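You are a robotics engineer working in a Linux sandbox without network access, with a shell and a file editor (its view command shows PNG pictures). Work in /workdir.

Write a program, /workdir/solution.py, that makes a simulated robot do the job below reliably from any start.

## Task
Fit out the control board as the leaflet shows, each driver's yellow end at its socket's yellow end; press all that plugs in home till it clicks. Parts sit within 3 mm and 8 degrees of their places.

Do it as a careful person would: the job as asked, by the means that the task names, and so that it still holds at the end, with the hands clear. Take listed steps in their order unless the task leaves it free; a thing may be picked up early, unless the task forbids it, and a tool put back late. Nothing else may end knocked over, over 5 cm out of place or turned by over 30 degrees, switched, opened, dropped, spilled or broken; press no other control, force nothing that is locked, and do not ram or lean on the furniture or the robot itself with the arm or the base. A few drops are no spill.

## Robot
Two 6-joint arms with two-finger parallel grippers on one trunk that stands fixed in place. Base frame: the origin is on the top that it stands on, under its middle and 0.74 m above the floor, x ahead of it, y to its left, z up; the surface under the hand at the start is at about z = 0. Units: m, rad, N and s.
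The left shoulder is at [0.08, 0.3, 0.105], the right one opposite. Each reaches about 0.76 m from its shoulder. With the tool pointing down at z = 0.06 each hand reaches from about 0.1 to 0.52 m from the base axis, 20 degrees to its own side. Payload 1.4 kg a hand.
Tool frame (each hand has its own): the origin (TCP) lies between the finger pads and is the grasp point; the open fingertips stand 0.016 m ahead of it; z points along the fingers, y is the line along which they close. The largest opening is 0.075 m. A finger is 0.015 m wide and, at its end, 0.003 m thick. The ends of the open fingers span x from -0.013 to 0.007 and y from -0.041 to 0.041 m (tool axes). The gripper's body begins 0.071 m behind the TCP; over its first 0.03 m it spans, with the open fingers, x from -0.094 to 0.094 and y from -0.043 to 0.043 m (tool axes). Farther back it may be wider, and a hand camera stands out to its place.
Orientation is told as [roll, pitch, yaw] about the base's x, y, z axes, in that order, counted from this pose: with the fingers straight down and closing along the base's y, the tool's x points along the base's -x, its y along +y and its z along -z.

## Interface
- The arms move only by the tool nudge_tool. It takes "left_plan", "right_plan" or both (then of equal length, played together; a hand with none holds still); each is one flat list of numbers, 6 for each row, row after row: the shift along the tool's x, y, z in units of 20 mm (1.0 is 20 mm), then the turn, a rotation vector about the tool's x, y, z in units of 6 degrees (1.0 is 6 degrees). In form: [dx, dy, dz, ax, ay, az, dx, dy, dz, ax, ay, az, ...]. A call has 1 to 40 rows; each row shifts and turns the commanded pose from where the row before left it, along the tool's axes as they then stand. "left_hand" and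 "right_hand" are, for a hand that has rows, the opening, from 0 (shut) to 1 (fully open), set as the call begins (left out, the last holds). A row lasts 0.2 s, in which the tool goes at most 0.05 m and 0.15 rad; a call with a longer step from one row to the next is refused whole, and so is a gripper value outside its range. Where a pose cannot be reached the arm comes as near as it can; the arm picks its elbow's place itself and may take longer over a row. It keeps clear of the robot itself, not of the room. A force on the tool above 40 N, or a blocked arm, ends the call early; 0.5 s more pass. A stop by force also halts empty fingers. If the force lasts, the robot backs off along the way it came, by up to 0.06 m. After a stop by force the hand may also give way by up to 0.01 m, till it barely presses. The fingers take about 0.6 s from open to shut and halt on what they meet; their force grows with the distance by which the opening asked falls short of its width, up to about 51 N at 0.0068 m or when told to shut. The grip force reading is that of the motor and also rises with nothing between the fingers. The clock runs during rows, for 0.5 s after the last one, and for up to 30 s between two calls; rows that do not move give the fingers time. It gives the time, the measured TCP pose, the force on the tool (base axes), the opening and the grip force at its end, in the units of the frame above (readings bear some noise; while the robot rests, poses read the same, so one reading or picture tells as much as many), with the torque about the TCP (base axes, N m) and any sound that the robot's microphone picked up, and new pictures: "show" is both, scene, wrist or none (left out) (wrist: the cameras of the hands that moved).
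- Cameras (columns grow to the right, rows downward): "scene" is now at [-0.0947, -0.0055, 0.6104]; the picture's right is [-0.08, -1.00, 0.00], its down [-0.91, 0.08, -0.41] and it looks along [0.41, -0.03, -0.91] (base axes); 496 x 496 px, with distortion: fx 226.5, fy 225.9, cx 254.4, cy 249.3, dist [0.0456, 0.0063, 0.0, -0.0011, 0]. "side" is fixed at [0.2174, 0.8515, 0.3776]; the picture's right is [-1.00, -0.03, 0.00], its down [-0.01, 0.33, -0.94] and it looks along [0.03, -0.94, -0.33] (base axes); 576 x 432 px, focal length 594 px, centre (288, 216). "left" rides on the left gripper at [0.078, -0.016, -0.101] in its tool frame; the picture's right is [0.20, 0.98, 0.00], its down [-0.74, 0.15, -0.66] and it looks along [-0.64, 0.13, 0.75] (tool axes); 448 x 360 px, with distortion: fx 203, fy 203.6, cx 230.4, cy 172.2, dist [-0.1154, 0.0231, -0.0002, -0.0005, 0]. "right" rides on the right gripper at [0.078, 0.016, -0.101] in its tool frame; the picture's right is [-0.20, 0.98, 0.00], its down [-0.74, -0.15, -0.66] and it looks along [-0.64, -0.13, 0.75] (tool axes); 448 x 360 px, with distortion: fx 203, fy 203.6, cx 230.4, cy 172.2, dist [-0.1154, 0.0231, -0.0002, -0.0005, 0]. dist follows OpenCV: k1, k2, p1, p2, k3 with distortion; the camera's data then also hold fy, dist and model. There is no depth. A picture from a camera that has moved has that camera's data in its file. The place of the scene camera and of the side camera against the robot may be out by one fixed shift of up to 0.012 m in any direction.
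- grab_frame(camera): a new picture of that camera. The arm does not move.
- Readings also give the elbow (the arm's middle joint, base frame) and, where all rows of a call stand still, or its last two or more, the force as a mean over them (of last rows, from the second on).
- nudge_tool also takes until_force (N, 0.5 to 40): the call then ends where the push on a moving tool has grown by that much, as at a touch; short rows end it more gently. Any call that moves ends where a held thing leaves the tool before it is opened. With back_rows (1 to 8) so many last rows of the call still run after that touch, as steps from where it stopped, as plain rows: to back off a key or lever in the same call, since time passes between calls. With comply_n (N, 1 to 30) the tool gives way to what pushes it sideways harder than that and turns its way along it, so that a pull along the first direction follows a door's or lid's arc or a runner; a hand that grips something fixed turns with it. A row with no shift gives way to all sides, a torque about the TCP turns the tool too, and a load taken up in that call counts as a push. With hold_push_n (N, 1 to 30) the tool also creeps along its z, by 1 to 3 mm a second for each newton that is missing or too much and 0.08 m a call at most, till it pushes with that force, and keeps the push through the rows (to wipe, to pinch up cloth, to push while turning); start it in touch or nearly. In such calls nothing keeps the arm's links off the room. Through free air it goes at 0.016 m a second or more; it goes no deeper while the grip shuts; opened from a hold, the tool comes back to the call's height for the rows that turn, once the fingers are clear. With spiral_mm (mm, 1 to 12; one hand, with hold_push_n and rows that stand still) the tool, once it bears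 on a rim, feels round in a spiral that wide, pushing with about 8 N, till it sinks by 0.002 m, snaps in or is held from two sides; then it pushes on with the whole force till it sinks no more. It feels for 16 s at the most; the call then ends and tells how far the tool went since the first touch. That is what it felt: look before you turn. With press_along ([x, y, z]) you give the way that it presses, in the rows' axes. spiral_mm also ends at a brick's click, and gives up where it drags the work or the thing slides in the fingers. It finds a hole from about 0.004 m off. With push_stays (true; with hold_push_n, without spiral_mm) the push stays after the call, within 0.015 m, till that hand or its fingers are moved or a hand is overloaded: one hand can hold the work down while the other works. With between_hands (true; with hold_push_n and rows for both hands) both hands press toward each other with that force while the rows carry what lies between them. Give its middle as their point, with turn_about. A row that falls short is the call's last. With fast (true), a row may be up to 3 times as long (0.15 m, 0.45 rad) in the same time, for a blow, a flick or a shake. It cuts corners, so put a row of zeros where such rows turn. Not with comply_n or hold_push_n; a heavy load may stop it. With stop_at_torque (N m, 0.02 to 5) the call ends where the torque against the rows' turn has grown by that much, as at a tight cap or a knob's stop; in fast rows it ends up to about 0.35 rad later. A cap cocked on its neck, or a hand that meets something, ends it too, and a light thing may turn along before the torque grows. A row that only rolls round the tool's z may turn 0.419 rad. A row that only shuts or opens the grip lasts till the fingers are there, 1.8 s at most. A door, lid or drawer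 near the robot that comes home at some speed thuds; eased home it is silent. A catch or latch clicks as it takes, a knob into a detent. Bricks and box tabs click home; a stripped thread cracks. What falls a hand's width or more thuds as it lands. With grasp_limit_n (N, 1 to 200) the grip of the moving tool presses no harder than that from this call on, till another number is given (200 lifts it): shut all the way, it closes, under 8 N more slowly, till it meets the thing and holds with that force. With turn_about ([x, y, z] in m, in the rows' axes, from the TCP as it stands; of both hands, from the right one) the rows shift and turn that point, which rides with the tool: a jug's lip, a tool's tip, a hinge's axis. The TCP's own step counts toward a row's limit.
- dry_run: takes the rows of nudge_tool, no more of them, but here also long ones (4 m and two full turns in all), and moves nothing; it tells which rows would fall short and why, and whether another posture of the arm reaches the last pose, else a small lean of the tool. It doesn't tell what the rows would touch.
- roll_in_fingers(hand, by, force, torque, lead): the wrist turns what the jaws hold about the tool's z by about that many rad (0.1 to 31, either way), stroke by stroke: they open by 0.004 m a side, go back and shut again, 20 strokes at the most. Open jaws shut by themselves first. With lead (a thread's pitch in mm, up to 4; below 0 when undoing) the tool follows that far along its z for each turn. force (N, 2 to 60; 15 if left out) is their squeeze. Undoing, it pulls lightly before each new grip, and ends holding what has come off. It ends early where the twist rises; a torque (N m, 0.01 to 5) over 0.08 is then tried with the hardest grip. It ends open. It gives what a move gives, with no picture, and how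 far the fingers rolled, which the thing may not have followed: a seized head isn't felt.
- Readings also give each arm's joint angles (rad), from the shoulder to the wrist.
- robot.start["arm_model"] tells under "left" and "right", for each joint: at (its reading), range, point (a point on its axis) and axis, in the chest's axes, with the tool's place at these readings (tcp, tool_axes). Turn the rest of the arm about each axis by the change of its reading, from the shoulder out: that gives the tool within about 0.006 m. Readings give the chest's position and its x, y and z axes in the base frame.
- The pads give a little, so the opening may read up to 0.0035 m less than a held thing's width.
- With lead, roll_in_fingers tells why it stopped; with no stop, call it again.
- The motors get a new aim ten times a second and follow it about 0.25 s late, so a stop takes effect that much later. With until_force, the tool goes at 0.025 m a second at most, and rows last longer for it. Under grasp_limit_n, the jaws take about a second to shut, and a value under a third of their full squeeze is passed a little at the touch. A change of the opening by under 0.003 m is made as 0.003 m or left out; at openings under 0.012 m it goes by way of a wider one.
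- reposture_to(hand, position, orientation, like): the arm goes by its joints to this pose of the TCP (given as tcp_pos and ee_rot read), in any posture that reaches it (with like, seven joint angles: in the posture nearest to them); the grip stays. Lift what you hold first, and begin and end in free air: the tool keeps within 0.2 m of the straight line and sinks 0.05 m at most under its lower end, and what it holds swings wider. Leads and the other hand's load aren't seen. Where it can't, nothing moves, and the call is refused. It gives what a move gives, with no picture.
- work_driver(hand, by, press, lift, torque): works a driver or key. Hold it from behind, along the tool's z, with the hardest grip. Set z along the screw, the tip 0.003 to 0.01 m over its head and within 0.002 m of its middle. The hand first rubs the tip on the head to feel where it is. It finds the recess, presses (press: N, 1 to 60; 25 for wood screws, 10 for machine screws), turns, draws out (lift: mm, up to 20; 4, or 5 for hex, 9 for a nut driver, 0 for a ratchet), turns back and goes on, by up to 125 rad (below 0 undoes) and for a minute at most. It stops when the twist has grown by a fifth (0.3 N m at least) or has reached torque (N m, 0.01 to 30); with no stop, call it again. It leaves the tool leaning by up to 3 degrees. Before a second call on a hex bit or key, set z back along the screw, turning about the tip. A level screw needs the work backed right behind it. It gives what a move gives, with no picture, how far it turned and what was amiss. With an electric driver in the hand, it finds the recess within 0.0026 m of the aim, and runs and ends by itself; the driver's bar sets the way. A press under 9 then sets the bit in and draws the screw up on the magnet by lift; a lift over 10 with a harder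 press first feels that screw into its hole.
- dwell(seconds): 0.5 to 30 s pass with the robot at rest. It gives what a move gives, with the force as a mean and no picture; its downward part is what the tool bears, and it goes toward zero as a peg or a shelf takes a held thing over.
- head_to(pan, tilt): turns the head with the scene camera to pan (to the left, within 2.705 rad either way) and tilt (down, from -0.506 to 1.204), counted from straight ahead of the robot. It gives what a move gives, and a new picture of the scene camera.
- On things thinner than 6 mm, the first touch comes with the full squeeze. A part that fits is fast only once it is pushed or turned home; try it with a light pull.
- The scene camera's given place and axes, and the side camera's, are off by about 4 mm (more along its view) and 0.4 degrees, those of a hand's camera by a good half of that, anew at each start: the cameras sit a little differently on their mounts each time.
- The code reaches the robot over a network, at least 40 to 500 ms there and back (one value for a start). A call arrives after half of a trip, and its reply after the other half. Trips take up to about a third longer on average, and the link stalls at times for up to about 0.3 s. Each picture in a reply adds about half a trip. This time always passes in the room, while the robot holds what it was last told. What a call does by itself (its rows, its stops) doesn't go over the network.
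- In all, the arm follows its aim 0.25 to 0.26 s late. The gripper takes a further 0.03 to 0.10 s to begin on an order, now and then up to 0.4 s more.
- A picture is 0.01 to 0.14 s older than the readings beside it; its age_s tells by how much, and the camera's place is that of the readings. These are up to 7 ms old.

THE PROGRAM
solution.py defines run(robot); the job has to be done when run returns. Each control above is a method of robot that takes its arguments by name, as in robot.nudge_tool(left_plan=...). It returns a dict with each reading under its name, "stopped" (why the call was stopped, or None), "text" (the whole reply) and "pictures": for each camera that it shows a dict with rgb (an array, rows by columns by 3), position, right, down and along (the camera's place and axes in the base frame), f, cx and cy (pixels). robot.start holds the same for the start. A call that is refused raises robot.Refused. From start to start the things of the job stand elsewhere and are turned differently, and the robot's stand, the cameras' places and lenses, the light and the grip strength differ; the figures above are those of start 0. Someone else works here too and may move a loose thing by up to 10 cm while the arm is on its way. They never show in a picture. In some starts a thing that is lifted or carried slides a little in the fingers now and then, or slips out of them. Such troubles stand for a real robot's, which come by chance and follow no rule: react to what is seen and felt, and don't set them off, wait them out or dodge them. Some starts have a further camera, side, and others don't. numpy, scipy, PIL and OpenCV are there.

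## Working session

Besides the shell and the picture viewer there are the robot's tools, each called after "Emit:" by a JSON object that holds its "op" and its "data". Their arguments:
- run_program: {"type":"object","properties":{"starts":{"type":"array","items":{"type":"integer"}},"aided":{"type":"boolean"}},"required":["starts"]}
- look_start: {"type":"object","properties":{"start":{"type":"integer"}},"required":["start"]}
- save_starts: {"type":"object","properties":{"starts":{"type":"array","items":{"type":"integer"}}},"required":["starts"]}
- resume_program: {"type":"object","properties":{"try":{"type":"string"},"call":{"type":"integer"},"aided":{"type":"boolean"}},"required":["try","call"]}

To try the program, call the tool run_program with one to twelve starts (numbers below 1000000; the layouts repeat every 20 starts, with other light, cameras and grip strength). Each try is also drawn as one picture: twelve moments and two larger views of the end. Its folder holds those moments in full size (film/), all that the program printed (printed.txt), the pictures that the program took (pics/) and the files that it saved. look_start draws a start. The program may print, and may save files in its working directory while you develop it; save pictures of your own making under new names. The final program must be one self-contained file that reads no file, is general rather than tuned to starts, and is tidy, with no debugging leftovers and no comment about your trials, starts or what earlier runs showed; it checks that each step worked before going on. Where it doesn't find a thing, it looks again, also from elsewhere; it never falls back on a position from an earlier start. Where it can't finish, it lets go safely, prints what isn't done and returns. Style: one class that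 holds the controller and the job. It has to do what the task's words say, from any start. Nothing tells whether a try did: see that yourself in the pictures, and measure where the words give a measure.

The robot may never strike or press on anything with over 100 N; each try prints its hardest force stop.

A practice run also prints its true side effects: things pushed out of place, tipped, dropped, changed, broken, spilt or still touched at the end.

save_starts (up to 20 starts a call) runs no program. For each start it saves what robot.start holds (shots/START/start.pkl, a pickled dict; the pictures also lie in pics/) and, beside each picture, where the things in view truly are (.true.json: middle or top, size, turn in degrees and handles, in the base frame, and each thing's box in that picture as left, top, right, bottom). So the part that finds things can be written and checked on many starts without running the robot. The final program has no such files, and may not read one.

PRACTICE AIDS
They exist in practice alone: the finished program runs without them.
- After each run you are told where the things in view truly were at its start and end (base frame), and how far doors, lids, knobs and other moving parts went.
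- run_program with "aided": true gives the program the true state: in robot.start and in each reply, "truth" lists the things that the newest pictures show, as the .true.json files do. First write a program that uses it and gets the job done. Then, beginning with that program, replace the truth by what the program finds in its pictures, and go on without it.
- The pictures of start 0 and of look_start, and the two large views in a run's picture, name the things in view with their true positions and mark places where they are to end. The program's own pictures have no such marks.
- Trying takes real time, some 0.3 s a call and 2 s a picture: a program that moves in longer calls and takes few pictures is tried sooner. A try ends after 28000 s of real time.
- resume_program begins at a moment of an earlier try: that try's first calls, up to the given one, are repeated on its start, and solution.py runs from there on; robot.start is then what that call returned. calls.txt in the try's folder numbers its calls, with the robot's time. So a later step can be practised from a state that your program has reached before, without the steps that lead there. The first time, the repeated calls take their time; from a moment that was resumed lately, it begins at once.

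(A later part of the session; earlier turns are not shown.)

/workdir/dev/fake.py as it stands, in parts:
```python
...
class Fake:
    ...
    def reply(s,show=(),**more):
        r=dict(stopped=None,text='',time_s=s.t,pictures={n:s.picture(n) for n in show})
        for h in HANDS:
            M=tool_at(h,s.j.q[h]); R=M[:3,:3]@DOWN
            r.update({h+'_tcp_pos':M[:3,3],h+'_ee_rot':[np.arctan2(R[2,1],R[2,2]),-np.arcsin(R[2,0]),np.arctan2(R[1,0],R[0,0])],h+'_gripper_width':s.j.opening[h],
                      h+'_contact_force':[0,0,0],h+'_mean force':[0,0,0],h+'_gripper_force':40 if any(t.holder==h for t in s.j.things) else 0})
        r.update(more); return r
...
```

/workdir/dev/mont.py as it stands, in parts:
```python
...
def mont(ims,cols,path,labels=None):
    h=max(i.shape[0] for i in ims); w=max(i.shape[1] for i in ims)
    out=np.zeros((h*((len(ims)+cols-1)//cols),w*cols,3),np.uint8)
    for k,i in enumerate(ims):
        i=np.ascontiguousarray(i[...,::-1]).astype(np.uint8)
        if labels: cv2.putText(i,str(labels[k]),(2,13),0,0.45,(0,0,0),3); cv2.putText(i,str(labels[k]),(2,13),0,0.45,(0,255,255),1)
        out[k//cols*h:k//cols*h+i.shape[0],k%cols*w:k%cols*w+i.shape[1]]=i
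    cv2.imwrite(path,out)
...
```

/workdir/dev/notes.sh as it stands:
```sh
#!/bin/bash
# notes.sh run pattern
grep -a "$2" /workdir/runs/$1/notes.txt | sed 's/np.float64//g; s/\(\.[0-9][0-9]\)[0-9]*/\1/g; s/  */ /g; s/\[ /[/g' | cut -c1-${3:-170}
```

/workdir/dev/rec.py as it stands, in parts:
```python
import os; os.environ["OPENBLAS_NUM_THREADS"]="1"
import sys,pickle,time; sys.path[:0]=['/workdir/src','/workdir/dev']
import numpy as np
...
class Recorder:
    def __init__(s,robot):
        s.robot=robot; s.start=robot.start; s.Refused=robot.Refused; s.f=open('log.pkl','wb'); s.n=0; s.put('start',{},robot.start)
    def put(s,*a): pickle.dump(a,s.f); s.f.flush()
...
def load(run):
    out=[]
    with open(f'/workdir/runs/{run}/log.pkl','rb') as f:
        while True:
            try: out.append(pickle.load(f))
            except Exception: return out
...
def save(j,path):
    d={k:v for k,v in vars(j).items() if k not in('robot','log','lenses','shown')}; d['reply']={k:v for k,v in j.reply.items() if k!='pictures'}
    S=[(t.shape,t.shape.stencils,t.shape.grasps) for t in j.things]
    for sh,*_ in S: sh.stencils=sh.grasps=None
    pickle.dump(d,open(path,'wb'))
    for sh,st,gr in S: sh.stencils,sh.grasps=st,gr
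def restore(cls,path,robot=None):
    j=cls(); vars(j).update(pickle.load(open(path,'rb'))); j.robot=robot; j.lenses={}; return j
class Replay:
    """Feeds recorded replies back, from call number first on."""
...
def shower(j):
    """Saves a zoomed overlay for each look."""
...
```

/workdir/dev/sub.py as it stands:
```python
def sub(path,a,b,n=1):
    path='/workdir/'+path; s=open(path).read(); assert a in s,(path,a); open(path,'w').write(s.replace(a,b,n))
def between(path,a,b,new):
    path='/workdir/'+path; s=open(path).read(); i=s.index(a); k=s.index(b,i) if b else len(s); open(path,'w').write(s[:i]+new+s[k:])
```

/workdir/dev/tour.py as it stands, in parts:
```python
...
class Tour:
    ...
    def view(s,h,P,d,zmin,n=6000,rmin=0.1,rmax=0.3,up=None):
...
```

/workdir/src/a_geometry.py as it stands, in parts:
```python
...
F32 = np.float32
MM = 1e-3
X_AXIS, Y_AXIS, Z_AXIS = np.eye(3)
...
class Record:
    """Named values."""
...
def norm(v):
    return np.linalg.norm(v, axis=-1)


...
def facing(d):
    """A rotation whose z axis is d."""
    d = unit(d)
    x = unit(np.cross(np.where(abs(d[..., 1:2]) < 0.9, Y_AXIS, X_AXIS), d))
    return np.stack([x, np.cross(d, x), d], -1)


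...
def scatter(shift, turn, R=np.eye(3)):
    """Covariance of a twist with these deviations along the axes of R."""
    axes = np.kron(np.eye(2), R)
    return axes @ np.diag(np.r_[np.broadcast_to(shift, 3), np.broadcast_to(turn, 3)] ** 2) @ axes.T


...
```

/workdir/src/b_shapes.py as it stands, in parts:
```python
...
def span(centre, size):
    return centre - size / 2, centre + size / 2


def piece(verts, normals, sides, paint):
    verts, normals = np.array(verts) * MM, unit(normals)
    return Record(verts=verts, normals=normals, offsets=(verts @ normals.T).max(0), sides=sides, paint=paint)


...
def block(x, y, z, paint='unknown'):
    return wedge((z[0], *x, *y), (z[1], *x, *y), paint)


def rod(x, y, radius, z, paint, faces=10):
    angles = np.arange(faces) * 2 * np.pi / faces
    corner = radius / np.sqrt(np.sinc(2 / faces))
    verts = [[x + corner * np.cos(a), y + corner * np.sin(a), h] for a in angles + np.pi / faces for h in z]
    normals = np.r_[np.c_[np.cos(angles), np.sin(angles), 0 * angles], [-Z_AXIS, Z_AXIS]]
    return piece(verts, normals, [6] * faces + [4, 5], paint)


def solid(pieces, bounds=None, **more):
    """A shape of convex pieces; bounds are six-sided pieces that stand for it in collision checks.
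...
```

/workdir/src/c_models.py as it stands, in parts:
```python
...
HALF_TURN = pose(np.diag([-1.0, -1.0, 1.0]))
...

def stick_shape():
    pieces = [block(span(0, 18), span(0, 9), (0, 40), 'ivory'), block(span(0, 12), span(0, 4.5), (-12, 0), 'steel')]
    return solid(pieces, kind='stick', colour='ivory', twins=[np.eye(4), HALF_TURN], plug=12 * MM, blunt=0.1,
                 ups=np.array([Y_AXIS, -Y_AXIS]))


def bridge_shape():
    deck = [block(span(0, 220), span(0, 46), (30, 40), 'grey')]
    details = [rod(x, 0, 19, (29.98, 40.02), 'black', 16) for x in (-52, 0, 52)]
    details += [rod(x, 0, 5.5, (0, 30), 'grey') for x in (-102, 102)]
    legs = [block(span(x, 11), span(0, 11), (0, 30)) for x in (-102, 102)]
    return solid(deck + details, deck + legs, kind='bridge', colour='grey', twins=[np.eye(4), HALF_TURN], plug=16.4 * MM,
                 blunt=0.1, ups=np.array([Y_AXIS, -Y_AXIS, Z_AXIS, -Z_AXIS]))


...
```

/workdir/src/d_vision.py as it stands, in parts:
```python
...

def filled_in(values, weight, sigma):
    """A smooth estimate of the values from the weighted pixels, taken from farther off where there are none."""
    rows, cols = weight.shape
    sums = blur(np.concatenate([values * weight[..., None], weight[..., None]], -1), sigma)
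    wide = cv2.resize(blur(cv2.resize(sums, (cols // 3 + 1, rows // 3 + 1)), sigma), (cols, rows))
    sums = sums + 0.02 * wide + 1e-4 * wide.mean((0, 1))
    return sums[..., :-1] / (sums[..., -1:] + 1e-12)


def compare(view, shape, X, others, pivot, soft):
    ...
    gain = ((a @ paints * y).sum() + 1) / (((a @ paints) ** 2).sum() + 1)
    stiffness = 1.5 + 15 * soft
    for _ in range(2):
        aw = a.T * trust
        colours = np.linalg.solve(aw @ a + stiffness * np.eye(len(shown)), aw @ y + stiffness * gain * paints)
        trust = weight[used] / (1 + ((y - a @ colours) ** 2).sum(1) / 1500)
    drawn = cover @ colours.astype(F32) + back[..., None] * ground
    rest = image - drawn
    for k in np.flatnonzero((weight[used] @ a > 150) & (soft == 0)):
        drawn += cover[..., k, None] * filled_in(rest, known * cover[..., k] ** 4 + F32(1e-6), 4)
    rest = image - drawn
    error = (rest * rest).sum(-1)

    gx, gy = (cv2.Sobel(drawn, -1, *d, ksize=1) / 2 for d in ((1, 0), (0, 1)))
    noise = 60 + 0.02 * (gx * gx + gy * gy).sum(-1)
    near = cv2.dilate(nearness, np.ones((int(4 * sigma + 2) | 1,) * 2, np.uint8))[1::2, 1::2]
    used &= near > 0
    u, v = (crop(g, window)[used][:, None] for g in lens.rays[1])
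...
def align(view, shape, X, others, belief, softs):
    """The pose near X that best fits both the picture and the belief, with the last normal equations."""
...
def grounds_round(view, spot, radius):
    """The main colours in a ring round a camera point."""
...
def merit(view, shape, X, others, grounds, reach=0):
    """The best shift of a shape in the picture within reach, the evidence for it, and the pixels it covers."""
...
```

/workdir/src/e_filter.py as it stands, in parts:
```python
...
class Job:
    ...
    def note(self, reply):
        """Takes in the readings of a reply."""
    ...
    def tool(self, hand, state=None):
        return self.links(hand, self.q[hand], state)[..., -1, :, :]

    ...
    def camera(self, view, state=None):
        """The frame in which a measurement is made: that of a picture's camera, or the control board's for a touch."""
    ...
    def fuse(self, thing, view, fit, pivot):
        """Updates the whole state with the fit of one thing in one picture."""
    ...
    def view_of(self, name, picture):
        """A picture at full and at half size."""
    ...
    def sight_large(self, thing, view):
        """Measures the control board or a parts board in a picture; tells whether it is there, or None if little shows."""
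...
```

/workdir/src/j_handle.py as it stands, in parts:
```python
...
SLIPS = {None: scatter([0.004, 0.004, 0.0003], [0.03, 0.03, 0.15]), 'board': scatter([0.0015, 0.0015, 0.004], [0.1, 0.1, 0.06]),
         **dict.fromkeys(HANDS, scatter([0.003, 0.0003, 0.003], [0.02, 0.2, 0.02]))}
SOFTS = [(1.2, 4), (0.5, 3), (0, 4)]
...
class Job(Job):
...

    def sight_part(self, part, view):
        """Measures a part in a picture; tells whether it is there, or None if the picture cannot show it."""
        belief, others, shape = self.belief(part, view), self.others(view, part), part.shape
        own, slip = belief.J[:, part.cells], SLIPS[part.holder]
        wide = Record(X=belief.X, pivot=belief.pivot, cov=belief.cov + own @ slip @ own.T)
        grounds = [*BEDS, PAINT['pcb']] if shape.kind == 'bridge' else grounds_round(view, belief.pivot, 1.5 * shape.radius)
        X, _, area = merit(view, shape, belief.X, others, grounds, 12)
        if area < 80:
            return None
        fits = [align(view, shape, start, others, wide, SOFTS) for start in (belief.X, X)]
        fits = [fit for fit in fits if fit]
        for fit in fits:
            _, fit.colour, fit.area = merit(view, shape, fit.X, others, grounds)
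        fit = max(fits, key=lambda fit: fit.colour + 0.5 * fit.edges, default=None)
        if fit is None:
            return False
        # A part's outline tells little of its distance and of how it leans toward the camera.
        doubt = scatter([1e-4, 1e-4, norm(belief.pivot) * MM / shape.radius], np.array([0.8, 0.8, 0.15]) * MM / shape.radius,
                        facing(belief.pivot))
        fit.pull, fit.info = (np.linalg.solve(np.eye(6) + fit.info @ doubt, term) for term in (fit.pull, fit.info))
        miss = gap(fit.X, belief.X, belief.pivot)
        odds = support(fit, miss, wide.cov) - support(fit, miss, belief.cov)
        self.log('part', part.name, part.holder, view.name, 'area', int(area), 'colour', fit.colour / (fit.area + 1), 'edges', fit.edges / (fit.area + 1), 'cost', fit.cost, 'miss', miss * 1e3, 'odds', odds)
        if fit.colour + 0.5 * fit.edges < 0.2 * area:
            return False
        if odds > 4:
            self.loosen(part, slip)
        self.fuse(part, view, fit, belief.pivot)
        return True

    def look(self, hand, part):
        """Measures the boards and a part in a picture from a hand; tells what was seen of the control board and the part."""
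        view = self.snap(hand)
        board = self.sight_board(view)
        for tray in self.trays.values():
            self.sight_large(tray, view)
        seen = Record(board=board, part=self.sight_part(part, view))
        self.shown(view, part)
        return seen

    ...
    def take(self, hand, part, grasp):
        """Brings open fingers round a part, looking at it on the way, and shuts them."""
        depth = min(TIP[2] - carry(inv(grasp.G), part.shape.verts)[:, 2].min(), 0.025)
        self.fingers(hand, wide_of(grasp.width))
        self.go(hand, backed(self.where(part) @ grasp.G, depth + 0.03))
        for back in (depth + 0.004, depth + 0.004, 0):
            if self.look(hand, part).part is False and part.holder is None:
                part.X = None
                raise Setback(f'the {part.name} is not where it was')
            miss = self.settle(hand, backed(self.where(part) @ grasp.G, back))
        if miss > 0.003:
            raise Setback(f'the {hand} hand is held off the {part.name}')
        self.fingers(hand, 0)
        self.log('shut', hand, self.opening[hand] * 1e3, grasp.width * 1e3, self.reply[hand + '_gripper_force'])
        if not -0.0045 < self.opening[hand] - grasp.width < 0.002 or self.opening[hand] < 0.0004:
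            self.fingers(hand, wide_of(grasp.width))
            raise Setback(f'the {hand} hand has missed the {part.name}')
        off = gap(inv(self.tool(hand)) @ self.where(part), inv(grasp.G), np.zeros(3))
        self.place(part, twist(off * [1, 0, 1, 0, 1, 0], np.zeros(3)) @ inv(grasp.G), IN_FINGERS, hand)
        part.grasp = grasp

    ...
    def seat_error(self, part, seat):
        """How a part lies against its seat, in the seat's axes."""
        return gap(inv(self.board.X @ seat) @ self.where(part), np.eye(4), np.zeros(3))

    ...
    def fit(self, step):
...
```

Emit:
{"op": "resume_program", "data": {"try": "017_start0", "call": 469}}

```text
start 0: the program ran to its end; ended at 821 s after 71 calls; force stops 0; side effects: cb stick is still touched; picture: runs/018_start0/film.png
truly, at the start (base frame, m): control board middle [0.248, -0.03, 0.03], turned 163.0 degrees; fan bridge middle [0.382, -0.28, 0.029], turned -72.0 degrees; axis driver module middle [0.199, 0.319, 0.017], turned 88.0 degrees; axis driver module middle [0.347, 0.221, 0.017], turned -110.0 degrees; axis driver module middle [0.188, 0.164, 0.017], turned 136.0 degrees; axis driver module middle [0.232, 0.29, 0.017], turned 90.0 degrees; extruder driver module middle [0.35, 0.343, 0.017], turned -101.0 degrees; blade fuse middle [0.222, -0.245, 0.011], turned 73.0 degrees; blade fuse middle [0.296, -0.297, 0.011], turned 169.0 degrees; blade fuse middle [0.228, -0.191, 0.011], turned -109.0 degrees; bed relay middle [0.405, 0.246, 0.023], turned 2.0 degrees; radio card middle [0.348, 0.187, 0.033], turned -95.0 degrees; memory stick middle [0.237, -0.385, 0.02], turned -90.0 degrees; parts board middle [0.295, -0.305, 0.01], turned -90.0 degrees; parts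 board middle [0.293, 0.248, 0.01], turned -95.0 degrees; leaflet middle [0.565, -0.043, 0.133], turned -91.0 degrees
truly, at the end (base frame, m): control board middle [0.246, -0.04, 0.03], turned 167.0 degrees; fan bridge middle [0.382, -0.28, 0.029], turned -72.0 degrees; axis driver module middle [0.199, 0.319, 0.017], turned 88.0 degrees; axis driver module middle [0.347, 0.221, 0.017], turned -110.0 degrees; axis driver module middle [0.188, 0.164, 0.017], turned 136.0 degrees; axis driver module middle [0.294, -0.078, 0.054], turned 167.0 degrees; extruder driver module middle [0.35, 0.343, 0.017], turned -101.0 degrees; blade fuse middle [0.341, -0.018, 0.056], turned 167.0 degrees; blade fuse middle [0.296, -0.297, 0.011], turned 169.0 degrees; blade fuse middle [0.261, -0.243, 0.011], turned -137.0 degrees; bed relay middle [0.233, 0.006, 0.062], turned -13.0 degrees; radio card middle [0.185, 0.018, 0.065], turned 167.0 degrees; memory stick middle [0.187, 0.087, 0.021], turned -17.0 degrees; parts board middle [0.293, 0.248, 0.01], turned -95.0 degrees; leaflet middle [0.565, -0.043, 0.133], turned -91.0 degrees; parts board middle [0.295, -0.305, 0.01], turned -90.0 degrees
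memory stick False
```

```bash
cd /workdir; dev/notes.sh 018_start0 "" 200 | grep -v "large parts"
```

```text
721 0 PLAN memory stick 2.25 ['right', 'left'] [(0.22), (1.02)]
730 4 part stick None right area 1518 colour 1.45 edges 0.48 cost 0.49 miss [2.56 2.84 3.55 23.21 -11.83 -15.07] odds -1.11
734 8 settle right 3 [-0.11 0.16 0.27 -0.5 -1.21 2.84]
735 9 part stick None right area 1946 colour 1.27 edges 0.08 cost 0.57 miss [0. 0.1 1.87 29.62 -4.38 2.7 ] odds -6.07
738 13 settle right 3 [0.66 -0.94 -0.58 -1.7 -7. 0.1 ]
739 14 part stick None right area 1922 colour 1.33 edges 0.03 cost 0.61 miss [-0.18 -0.21 1.85 13.64 2.89 2.21] odds -7.06
743 18 settle right 3 [0.16 -0.44 1.34 -0.54 -3.34 -0.91]
744 19 shut right 17.2 18.0 51.4
745 20 settle right 0 [0.1 -0.58 1.88 0.01 1.4 1.07]
746 21 part stick right right area 2227 colour 1.19 edges -0.42 cost 0.85 miss [-1.23 -7.14 1.35 215.64 -51.99 -40.81] odds 15.73
746 21 PLAN memory stick 2.14 ['right', 'left'] [(0.21), (0.92)]
752 23 large control board right doubt 2.66 agree 10 11 cost 0.66 miss [-0.69 -1.31 -0.98 3.58 -3.12 0.77] chi 2.12
752 23 part stick right right area 2108 colour -0.01 edges -0.38 cost 0.82 miss [-0.61 -2.86 7.31 149.49 -9.1 -5.06] odds 21.39
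758 26 large control board left doubt 2.3 agree 14 14 cost 0.76 miss [-0.42 -1.53 -0.51 1.95 1.31 -2.38] chi 3.27
758 26 part stick right left area 1034 colour -0.01 edges 0.56 cost 0.78 miss [-0.64 -4.79 5.62 261.55 47.41 56.1 ] odds 17.19
763 30 settle left 3 [0.2 0.58 0.91 -3.98 2.7 1.33]
763 31 large control board left doubt 2.12 agree 15 15 cost 0.7 miss [-0.93 -0.91 0.47 -1.57 -0.88 -1.66] chi 4.82
763 31 part stick right left area 1201 colour -0.16 edges 0.13 cost 1.02 miss [-0.48 0.11 5.93 1.98 -4.76 8. ] odds -3.45
767 35 settle left 3 [-0.97 -0.27 -1.64 6.16 6.04 0.52]
768 36 large control board left doubt 1.55 agree 15 15 cost 0.66 miss [-0.34 -0.14 0.1 -1.61 -0.03 -0.98] chi 1.24
768 36 part stick right left area 1211 colour -0.14 edges 0.2 cost 0.94 miss [-0.54 -0.01 6.63 -5.81 -1.05 6.66] odds -3.55
772 40 settle left 3 [-0.48 0.4 -0.89 -0.42 1.31 -1.31]
773 41 shut left 17.2 18.0 51.1
776 43 settle right 0 [1.52 -1.61 -1.84 -1.94 3.29 -10.03]
777 44 large control board left doubt 1.65 agree 12 12 cost 0.66 miss [-0.09 -0.51 -0.31 -0.62 1.31 -1.61] chi 1.54
777 44 part stick left left area 1406 colour -0.91 edges -0.05 cost 0.96 miss [-1.03 -0.17 6.68 -1.8 17.42 0.07] odds -1.68
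778 45 large control board right doubt 1.78 agree 12 13 cost 0.69 miss [-0.06 1.45 0.95 -4.58 0.76 -0.41] chi 4.06
778 45 part stick left right area 1452 colour -0.03 edges -0.25 cost 1.35 miss [1.35 5.17 -1.15 -151.74 -1.83 23.73] odds 4.38
782 46 PLAN memory stick 0.93 ['left'] [(0.92)]
791 48 large control board left doubt 2.24 agree 9 14 cost 0.87 miss [-0.08 1.38 0.3 -2.14 -1.64 3.44] chi 1.47
791 48 part stick left left area 1398 colour -0.46 edges -0.15 cost 0.76 miss [-0.94 -1.03 6.05 43.7 0.08 -3.87] odds -1.06
795 52 settle left 3 [0.23 -0.97 5.31 -6.11 -4.24 1.98]
800 54 large-no control board left doubt 1.98 agree 0 4
800 54 part stick left left area 1398 colour -0.55 edges -0.47 cost 0.77 miss [0.55 -10.32 7.98 143.14 37.69 15.84] odds 31.97
801 55 large control board right doubt 3.05 agree 9 10 cost 0.7 miss [0.5 -1.3 0.34 3.66 0.57 0.41] chi 2.38
801 55 part stick left right area 351 colour -0.9 edges -0.51 cost 1.09 miss [-10.44 -1.91 -4.73 15.25 -28.3 -11.13] odds 26.32
801 55 SEAT [-0.82 5.63 16.94 4.58 1.98 5.84]
807 61 settle left 5 [0.22 -1.16 -0.12 -6.96 -1.37 0.93]
809 62 press 6 [3.2 8.24 0.62] [1.12 2.63 -0.21 7.66 -8.08 1.26] 
810 63 PECK [-0.23 0.58 14.9 22.93 2.3 -0.67]
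811 64 large-no control board left doubt 2.29 agree 0 4
811 64 part stick left left area 1398 colour -0.35 edges -0.41 cost 0.76 miss [0.45 -10.64 8.51 149.77 24.95 15.95] odds 34.54
812 65 large control board right doubt 0.92 agree 9 10 cost 0.66 miss [0. 0.12 -0.01 0.19 0.09 -0.54] chi 0.47
812 65 part stick left right area 383 colour -0.32 edges -0.7 cost 1.19 miss [-10.21 -2.25 -4.67 31.65 -113.8 -15.36] odds 26.03
812 65 SEAT [-0.36 0.61 14.31 20.88 2.39 -0.64]
815 66 press 10 [2.09 10.95 0.72] [-2.19 -5.08 1.92 -23.74 4.73 5.14] 
817 67 press 14 [2.09 11.43 1.22] [-6.87 -16.87 6.11 -75.13 26.61 -6.11] 
819 69 large-no control board left doubt 2.36 agree 0 8
819 69 part stick left left area 1295 colour -0.66 edges -0.35 cost 0.76 miss [-0.95 -1.69 6.75 77.67 8.53 11.28] odds -0.16
820 70 large-no control board right doubt 0.32 agree 0 10
820 71 large-no control board scene doubt 0.33 agree 0 24
820 71 large control board scene doubt 5.8 agree 21 24 cost 1.14 miss [-0.04 -0.8 -0.79 0.07 7.97 17.74] chi 0.59
820 71 SETBACK the control board has been moved
```

```bash
cd /workdir; ls runs/018_start0/look; python3 -c "
import sys,glob; sys.path[:0]=['dev']
from mont import *
F=sorted(glob.glob('runs/018_start0/look/*.jpg')); F=[f for f in F if int(f.split('/')[-1][:4]) in (14,21,23,26,36,44,45,48,54,55,64,65)]
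mont([cv2.imread(f)[...,::-1] for f in F],3,'v/a.png',[f.split('/')[-1] for f in F])"
```

```text
0004_right.jpg
0009_right.jpg
0014_right.jpg
0021_right.jpg
0023_right.jpg
0026_left.jpg
0031_left.jpg
0036_left.jpg
0044_left.jpg
0045_right.jpg
0048_left.jpg
0054_left.jpg
0055_right.jpg
0064_left.jpg
0065_right.jpg
0069_left.jpg
```

View /workdir/v/a.png

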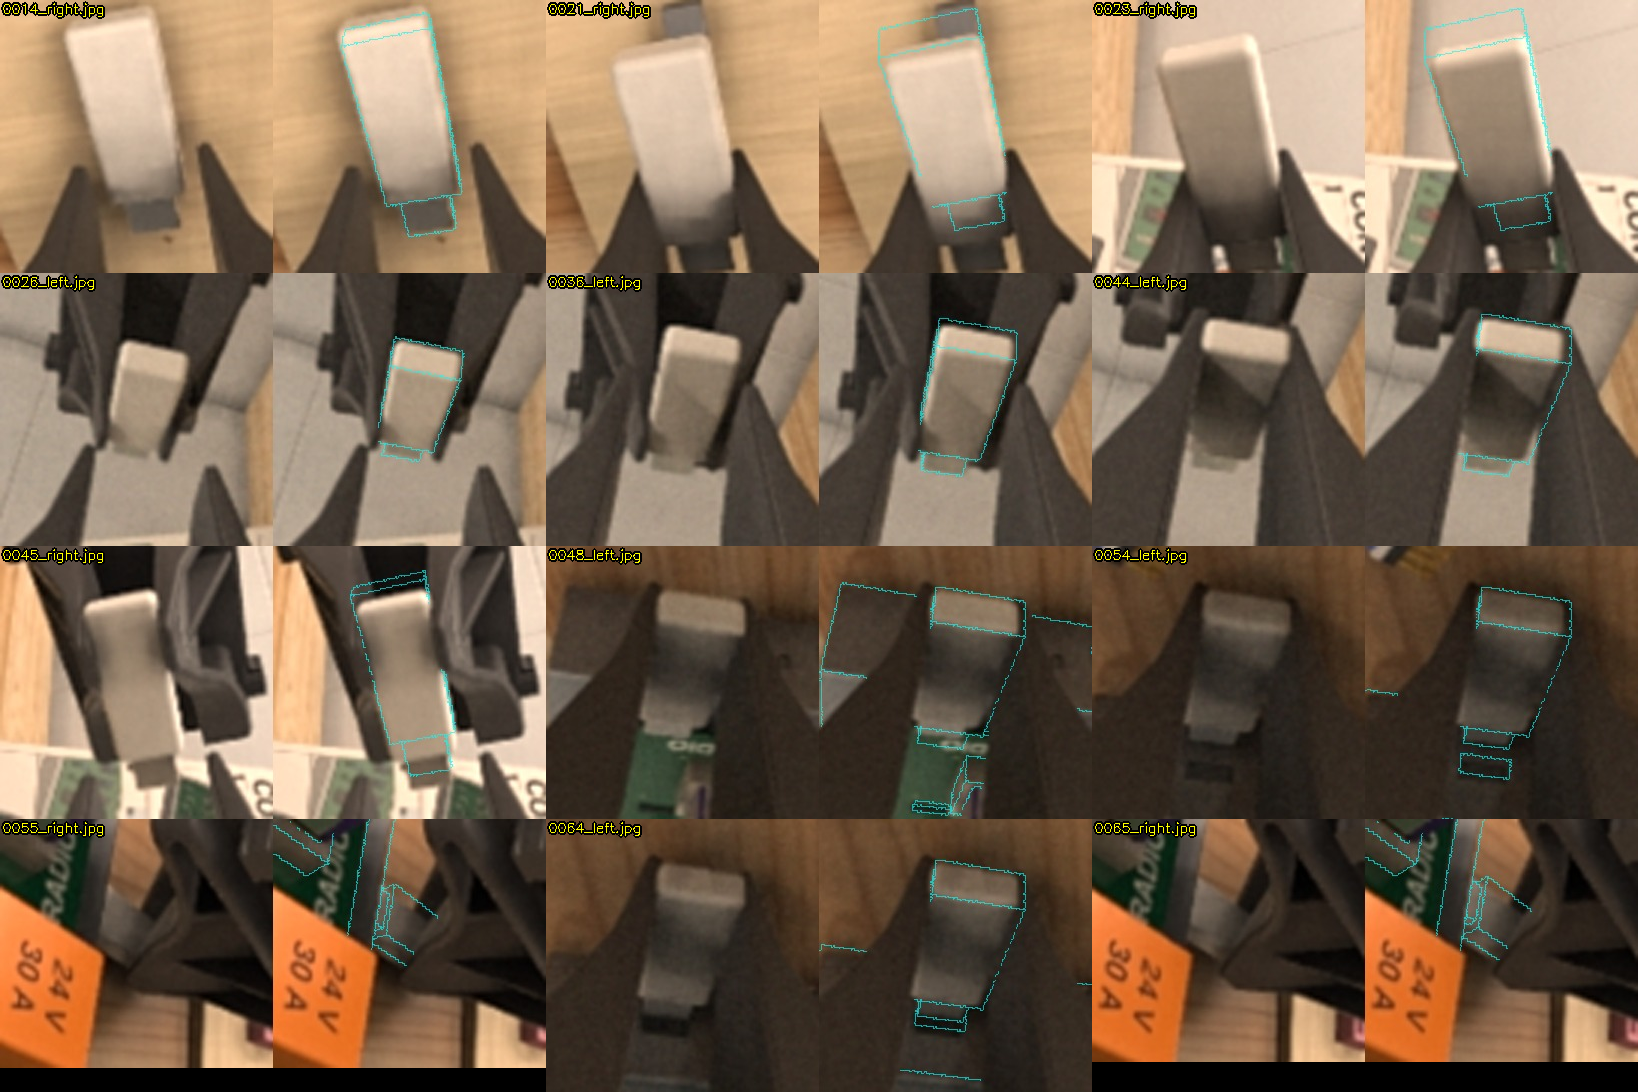

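```bash
cd /workdir; git init -q 2>/dev/null; printf 'runs\nshots\nv\nstart*\n__pycache__\n*.pkl\n*.png\n' > .gitignore; python3 - <<'E'
import sys; sys.path[:0]=['/workdir/dev']
from sub import *
sub('src/j_handle.py','''        off = gap(inv(self.tool(hand))''','''        self.attach(hand, part, grasp)

    def attach(self, hand, part, grasp):
        """Takes in that the fingers have shut on a part and have centred it."""
        off = gap(inv(self.tool(hand))''')
E
cat >> dev/rec.py <<'E'
def events(j,path='events.pkl'):
    """Records estimator events for passive replays."""
    f=open(path,'wb')
    def wrap(name):
        inner=getattr(j,name)
        def call(*a):
            b=[('part',j.parts.index(x)) if any(x is p for p in j.parts) else x for x in a]
            pickle.dump((j.robot.n+(name=='look'),name,b),f); f.flush(); return inner(*a)
        setattr(j,name,call)
    for name in EVENTS:
        if hasattr(j,name): wrap(name)
EVENTS=('look','attach','bear','release')
def stream(path):
    out=[]
    with open(path,'rb') as f:
        while True:
            try: out.append(pickle.load(f))
            except Exception: return out
def passive(cls,run,first,last=10**9,each=None,log=None):
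    L=load(run); j=restore(cls,f'/workdir/runs/{run}/job_{first}.pkl'); E=stream(f'/workdir/runs/{run}/events.pkl'); from a_geometry import Record
    j.robot=Record(n=first); j.log=log or (lambda *a:None); j.snap=lambda h:j.view_of(h,j.reply['pictures'][h]); j.sight_board=lambda v:j.sight_large(j.board,v)
    if each: each(j)
    for n in range(first+1,min(last+1,len(L))):
        j.robot.n=n
        if L[n][0]=='nudge_tool': j.note(L[n][2])
        for m,name,a in E:
            if m==n: getattr(j,name)(*[j.parts[x[1]] if isinstance(x,tuple) and x[0]=='part' else x for x in a])
    return j
E
sed -i "s/if k not in('robot','log','lenses','shown')}/if k not in('robot','log','lenses','shown')+EVENTS}/" dev/rec.py
git add -A >/dev/null; git commit -qm a; cat > dev/t36.py <<'E'
from rec import *
from j_handle import *
cv2.setNumThreads(1)
j=restore(Job,'runs/018_start0/job_0.pkl',Replay('018_start0',0)); j.log=lambda *a:None; events(j,'runs/018_start0/events.pkl')
try: j.fit(j.steps[10])
except Replay.End: pass
print(j.robot.n,[(n,e) for n,e,_ in stream('runs/018_start0/events.pkl')])
E
python3 dev/t36.py; ls -la runs/018_start0/*.pkl
```

```text
71 [(4, 'look'), (9, 'look'), (14, 'look'), (19, 'attach'), (21, 'look'), (23, 'look'), (26, 'look'), (31, 'look'), (36, 'look'), (41, 'attach'), (44, 'look'), (45, 'look'), (48, 'look'), (54, 'look'), (55, 'look'), (64, 'look'), (65, 'look'), (69, 'look'), (70, 'look')]
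-rw-r--r-- 1 agent agent    2112 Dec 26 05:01 runs/018_start0/events.pkl
-rw-r--r-- 1 agent agent  633742 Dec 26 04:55 runs/018_start0/job_0.pkl
-rw-r--r-- 1 agent agent 9618211 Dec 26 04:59 runs/018_start0/log.pklbash: git: command not found
bash: git: command not found
```

```bash
cd /workdir; python3 - <<'E'
import sys; sys.path[:0]=['/workdir/dev']
from sub import *
sub('dev/rec.py',"s.n=0; s.put('start'","s.n=0; os.system('mkdir -p src; cp /workdir/src/*.py src/'); s.put('start'")
between('src/j_handle.py',"    def sight_part","    def look",'''    def sight_part(self, part, view):
        """Measures a part in a picture; tells whether it is there, or None if the picture cannot show it."""
        belief, others, shape = self.belief(part, view), self.others(view, part), part.shape
        own, slip = belief.J[:, part.cells], SLIPS[part.holder]
        wide = Record(X=belief.X, pivot=belief.pivot, cov=belief.cov + own @ slip @ own.T)
        grounds = [*BEDS, PAINT['pcb']] if shape.kind == 'bridge' else grounds_round(view, belief.pivot, 1.5 * shape.radius)
        X, _, area = merit(view, shape, belief.X, others, grounds, 12)
        if area < 80:
            return None
        fits = [align(view, shape, belief.X, others, belief, SOFTS[1:])]
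        fits += [align(view, shape, start, others, wide, SOFTS) for start in (belief.X, X)]
        for fit in fits:
            _, fit.colour, fit.area = merit(view, shape, fit.X, others, grounds)
            self.log('   ', 'colour', fit.colour / area, 'edges', fit.edges / area, 'cost', fit.cost, 'miss', gap(fit.X, belief.X, belief.pivot) * 1e3)
        fit = fits[0]
        # A part's outline tells little of its distance and of how it leans toward the camera.
        doubt = scatter([1e-4, 1e-4, norm(belief.pivot) * MM / shape.radius], np.array([0.8, 0.8, 0.15]) * MM / shape.radius,
                        facing(belief.pivot))
        fit.pull, fit.info = (np.linalg.solve(np.eye(6) + fit.info @ doubt, term) for term in (fit.pull, fit.info))
        self.log('part', part.name, part.holder, view.name, 'area', int(area))
        self.fuse(part, view, fit, belief.pivot)
        return True

''')
E
cat > dev/t37.py <<'E'
from rec import *
from j_handle import *
import glob
from mont import *
cv2.setNumThreads(1); os.makedirs('/tmp/p',exist_ok=True); os.chdir('/tmp/p'); os.system('rm -f look/*')
def log(*w):
    if not w[0].startswith('large'): print(*[np.round(x,2) if isinstance(x,(float,np.ndarray,np.floating)) else x for x in w])
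j=passive(Job,'018_start0',0,66,shower,log)
print(j.seat_error(j.parts[10],j.steps[10].seat@HALF_TURN)*1e3)
F=sorted(glob.glob('look/*.jpg')); F=[f for f in F if int(f.split('/')[-1][:4]) in (14,21,23,26,36,44,45,48,54,55,64,65)]
mont([cv2.imread(f)[...,::-1] for f in F],3,'/workdir/v/a.png',[f.split('/')[-1] for f in F])
E
python3 dev/t37.py | sed 's/  */ /g'
```

```text
 colour 1.24 edges -0.08 cost 0.91 miss [ 1.83 0.18 1.4 13.62 -5.54 -14.7 ]
 colour 1.34 edges 0.39 cost 0.56 miss [ 2.22 1.74 2.64 -47.61 12.33 -1.43]
 colour 1.36 edges 0.45 cost 0.49 miss [ 2.56 2.84 3.55 23.21 -11.83 -15.07]
part stick None right area 1518
 colour 1.21 edges -0.18 cost 0.81 miss [-0.19 -0.32 0.8 19.15 -3.97 -0.09]
 colour 1.21 edges -0.14 cost 0.78 miss [-0.25 -0.47 0.8 36.64 -9.9 -1.3 ]
 colour 1.22 edges 0.07 cost 0.58 miss [ 0.68 2.91 3.47 38.79 -8.29 5.65]
part stick None right area 2010
 colour 1.24 edges -0.18 cost 0.81 miss [-0.23 -0.13 0.73 10.26 2.41 -1.33]
 colour 1.24 edges -0.16 cost 0.79 miss [-0.33 -0.25 1.01 24.71 -5.92 0.35]
 colour 1.26 edges 0.03 cost 0.6 miss [ 0.56 3.02 3.32 15.98 -5.8 0.85]
part stick None right area 1967
 colour 1.06 edges -0.36 cost 0.84 miss [ 0.02 -0.47 1.14 46.55 -1.35 -4.46]
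 colour 1.08 edges -0.33 cost 0.81 miss [ -0.1 -1.52 3.09 135.54 -22.67 -18.52]
 colour 1.08 edges -0.33 cost 0.81 miss [ -0.17 -1.78 2.93 140.98 -30.03 -24.1 ]
part stick right right area 2301
 colour -0.25 edges -0.3 cost 0.83 miss [ -0.11 -0.5 3.22 119.85 5.81 -0.66]
 colour -0.1 edges -0.3 cost 0.84 miss [ -0.58 -3.34 5.18 260.79 -29.17 -24.45]
 colour 0.01 edges -0.52 cost 0.94 miss [ -2.3 -7.04 -0.46 280.18 -10.32 -50.27]
part stick right right area 2277
 colour -0.05 edges 0.2 cost 1.02 miss [-0.62 -0.23 -0.03 8.2 3.25 1.56]
 colour 0.01 edges 0.51 cost 0.75 miss [ -0.41 -3.51 3.5 117.09 21.71 23.56]
 colour 0.01 edges 0.51 cost 0.75 miss [ -0.39 -3.47 3.32 116.67 23.15 26.67]
part stick right left area 894
 colour -0.2 edges -0.13 cost 1.26 miss [-0.35 0.28 0.24 12.64 1.09 2.69]
 colour -0.11 edges 0.12 cost 1.02 miss [ -0.2 -2.18 4.62 114.44 13.95 20.06]
 colour -0.11 edges 0.13 cost 1.01 miss [ -0.2 -2.16 4.63 113.08 13.85 20.59]
part stick right left area 1268
 colour -0.27 edges -0.07 cost 1.2 miss [-0.38 0.17 0.21 7.4 3.04 -0.78]
 colour -0.18 edges 0.17 cost 0.94 miss [ -0.12 -2.29 5.04 103.25 18.68 16.35]
 colour -0.18 edges 0.17 cost 0.94 miss [ -0.12 -2.33 5.08 105.01 19.16 15.97]
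part stick right left area 1274
 colour -0.9 edges -0.32 cost 1.19 miss [ 0.04 -0.31 -0.47 26.48 16.32 0.62]
 colour -0.79 edges -0.03 cost 0.94 miss [-0.59 -2.54 6.15 97.9 28.73 12.32]
 colour -0.79 edges -0.03 cost 0.94 miss [-0.58 -2.54 6.16 98.16 28.67 11.21]
part stick left left area 1486
 colour 0.08 edges -0.12 cost 1.13 miss [ 0.59 2.52 0.37 -19.25 -10.79 22.41]
 colour 0.1 edges -0.38 cost 1.47 miss [ 1.04 4.05 -2.91 -438.03 54.99 49.66]
 colour 0.08 edges 0.01 cost 1.08 miss [ 0.77 3.77 -1.84 -60.31 -9.23 24.33]
part stick left right area 1385
 colour -0.47 edges -0.45 cost 1.07 miss [ -0.04 -0.16 -0.04 -14.43 -3.9 4.04]
 colour -0.41 edges -0.15 cost 0.78 miss [ 0.05 -3.21 3.06 113.13 5.12 16.58]
 colour -0.41 edges -0.15 cost 0.78 miss [ 0.04 -3.22 3.01 113.58 5.18 16.62]
part stick left left area 1381
 colour -0.7 edges -0.57 cost 0.95 miss [-0.17 -0.03 0.13 1.02 0.7 -1.36]
 colour -0.57 edges -0.34 cost 0.81 miss [-0.19 -2.15 2.32 93.8 12.47 14.93]
 colour -0.56 edges -0.44 cost 0.78 miss [ 0.52 -5.68 3.53 -68.82 -21.49 -2.84]
part stick left left area 1382
 colour -0.62 edges -0.76 cost 1.22 miss [-1.13 1.23 0.1 0.86 3.38 -4.15]
 colour -0.55 edges -0.57 cost 1.2 miss [ -9.61 -1.56 -4.04 47.84 -219.07 -17.3 ]
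 colour -0.57 edges -0.47 cost 1.07 miss [-9.76 -1.78 -4.59 9.07 9.36 -1.93]
part stick left right area 362
 colour -1.18 edges -0.6 cost 1.05 miss [-0.06 -0.02 -0.01 0.82 -3.35 0.18]
 colour -1.01 edges -0.33 cost 0.85 miss [ -0.02 -2.66 2.26 106.51 13. 23.24]
 colour -0.88 edges -0.38 cost 0.75 miss [ 0.83 -7.52 4.65 1.13 5.66 7.81]
part stick left left area 1355
 colour -0.08 edges -0.76 cost 1.26 miss [-0.66 0.24 0.16 0.95 -3.05 -2.66]
 colour -0.07 edges -0.67 cost 1.26 miss [ -8.19 -1.1 -2.27 49.54 -259.31 -10.14]
 colour -0.14 edges -0.39 cost 1.08 miss [ -9.61 -1.48 1.69 35.48 -160.57 -15.43]
part stick left right area 391
[ 0.6 -1.61 4.13 -76.53 -23.2 -9.43]
```

View /workdir/v/a.png

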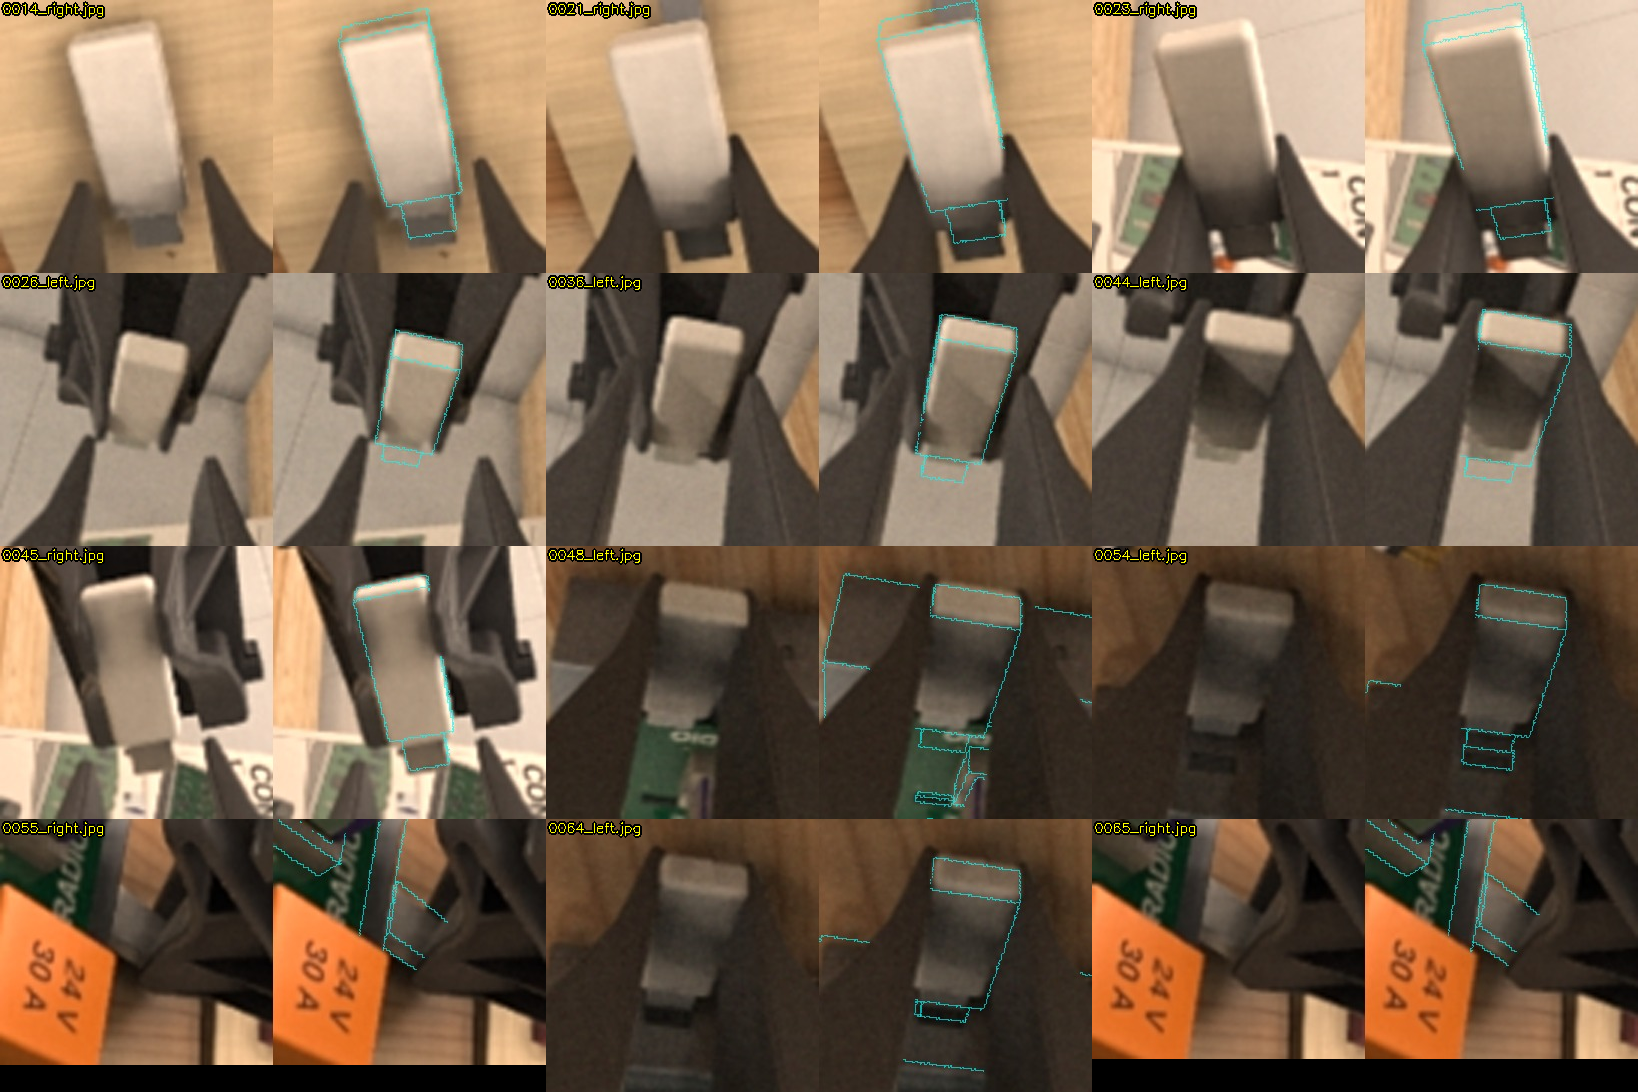

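```bash
cd /workdir; python3 - <<'E'
import sys; sys.path[:0]=['/workdir/dev']
from sub import *
sub('src/b_shapes.py',"def rod(",'''def bevelled(x, y, z, bevel, paint):
    corners = block(x, y, z).verts / MM
    inward = np.sign(corners.mean(0) - corners) * bevel
    normals = sorted((n for n in np.array([*np.ndindex(3, 3, 3)]) - 1 if 0 < n @ n < 3), key=norm)
    return piece(np.vstack([corners + inward * (1 - axis) for axis in np.eye(3)]), normals, range(18), paint)


def rod(''')
between('src/c_models.py',"def stick_shape","def bridge_shape",'''def stick_shape(bevel=1.3, w=18, t=9, l=40):
    body, plug = (span(0, w), span(0, t), (0, l)), block(span(0, 12), span(0, 4.5), (-12, 0), 'steel')
    return solid([bevelled(*body, bevel, 'ivory'), plug], [block(*body), plug], kind='stick', colour='ivory',
                 twins=[np.eye(4), HALF_TURN], plug=12 * MM, blunt=0.1, ups=np.array([Y_AXIS, -Y_AXIS]))


''')
sub('src/j_handle.py',"        fit = fits[0]\n","        fit = fits[0] if part.holder else max(fits, key=lambda f: f.edges)\n")
sub('src/d_vision.py',"> 150) & (soft == 0)):","> 150) & (soft < SH[0])):")
sub('src/d_vision.py',"+ F32(1e-6), 4)","+ F32(1e-6), SH[1] + soft)")
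sub('src/d_vision.py',"def filled_in","SH = [0.1, 4]\ndef filled_in")
E
cat > dev/t37.py <<'E'
from rec import *
from j_handle import *
import glob,d_vision
from mont import *
cv2.setNumThreads(1); os.makedirs('/tmp/p',exist_ok=True); os.chdir('/tmp/p'); os.system('rm -f look/*')
d_vision.SH[:]=float(sys.argv[2]),float(sys.argv[3])
def log(*w):
    if not w[0].startswith('large') and len(sys.argv)>4: print(*[np.round(x,2) if isinstance(x,(float,np.ndarray,np.floating)) else x for x in w])
def each(j): shower(j); j.parts[10].shape=stick_shape(float(sys.argv[1]))
j=passive(Job,'018_start0',0,66,each,log)
print(j.seat_error(j.parts[10],j.steps[10].seat@HALF_TURN)*1e3)
F=sorted(glob.glob('look/*.jpg')); F=[f for f in F if int(f.split('/')[-1][:4]) in (14,21,23,26,36,44,45,48,54,55,64,65)]
mont([cv2.imread(f)[...,::-1] for f in F],3,'/workdir/v/a.png',[f.split('/')[-1] for f in F])
E
python3 dev/t37.py 1.3 2 3 v| sed 's/  */ /g' | grep -v "^part" | awk 'NR%3!=0'
```

```text
 colour 1.3 edges 0.21 cost 0.65 miss [ 1.54 0.83 -0.02 18.01 14.58 3. ]
 colour 1.36 edges 0.26 cost 0.64 miss [ 2.05 1.74 1.17 -19.92 10.22 -5.77]
 colour 1.29 edges -0.16 cost 0.79 miss [ -0.17 0.26 -1.72 30.97 -11.09 -6.09]
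 colour 1.28 edges -0.03 cost 0.71 miss [-0.35 0.14 -3.38 33.33 1.32 7.03]
 colour 1.35 edges -0.07 cost 0.71 miss [-0.18 0.55 -2.68 8. 1.73 -1.93]
 colour 1.35 edges -0.05 cost 0.7 miss [-0.21 0.61 -3.08 13.13 2.08 -3.85]
 colour 1.03 edges -0.04 cost 0.61 miss [-0.26 0.63 -1.45 17.13 -3.35 4.49]
 colour 1.0 edges 0.01 cost 0.63 miss [-0.3 1.84 -4.79 21.05 1.79 4.58]
 colour -0.39 edges 0.0 cost 0.6 miss [-0.08 0.08 -0.9 5.38 4.62 -0.07]
 colour -0.36 edges 0.0 cost 0.59 miss [-0.19 -0.31 -1.33 71. -2.47 1.78]
 colour -0.16 edges 0.16 cost 0.81 miss [-0.4 -0.78 -0.33 2.88 1.59 8.44]
 colour -0.14 edges 0.8 cost 0.54 miss [ 0.16 -2.97 -0.59 32.96 9.53 20.67]
 colour -0.17 edges -0.02 cost 0.91 miss [ 0.31 -0.35 0.03 4.75 -3.15 3.41]
 colour -0.13 edges 0.3 cost 0.8 miss [ 0.61 -1.94 -0.21 56.02 -0.33 5.48]
 colour -0.14 edges 0.09 cost 0.82 miss [-0.08 -0.36 -0.08 4.07 -1.56 -1.36]
 colour -0.12 edges 0.52 cost 0.63 miss [ 0.23 -1.91 0.22 35.04 7.03 7.36]
 colour -0.87 edges -0.19 cost 0.9 miss [ 0.09 -0.97 -0.25 46.6 14.27 3.78]
 colour -0.86 edges -0.17 cost 0.97 miss [ 0.35 -1.7 -1.7 68.76 27.23 6.77]
 colour 0.02 edges 0.2 cost 0.89 miss [-0.11 0.2 -0.03 -8.68 -3.25 15.87]
 colour 0.01 edges 0.19 cost 0.96 miss [ 0.06 2.29 -3.62 -136.87 15.38 22.38]
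 colour -0.42 edges -0.33 cost 0.85 miss [-0.06 -0.04 0.01 7.08 3.32 4. ]
 colour -0.4 edges -0.19 cost 0.72 miss [ 0.17 -1.11 -1.33 59.89 9.29 12.35]
 colour -0.61 edges -0.3 cost 0.67 miss [-0.06 -0.01 0.07 22.7 3.58 2.95]
 colour -0.59 edges -0.28 cost 0.66 miss [-0.2 0.1 0.91 26.9 9.22 7.24]
 colour -0.5 edges -0.46 cost 0.92 miss [-0.72 1.39 0.13 0.93 -0.65 -3.24]
 colour -0.43 edges -0.46 cost 0.95 miss [ -5.67 -0.84 -0.12 43.62 -203.44 -17.62]
 colour -1.2 edges -0.27 cost 0.68 miss [-0.05 0.02 0.03 5.72 3.79 1.21]
 colour -1.18 edges -0.23 cost 0.63 miss [-0.32 0.28 1.21 -6.86 11.15 -0.05]
 colour -0.37 edges -0.47 cost 0.93 miss [-0.16 0.22 0.12 0.57 -2.63 -0.22]
 colour -0.11 edges -0.72 cost 1.14 miss [ -4.63 -0.66 0.46 79.74 -466.6 -25.17]
[ 0.31 1.04 4.92 20.45 -17.97 -18.55]
```

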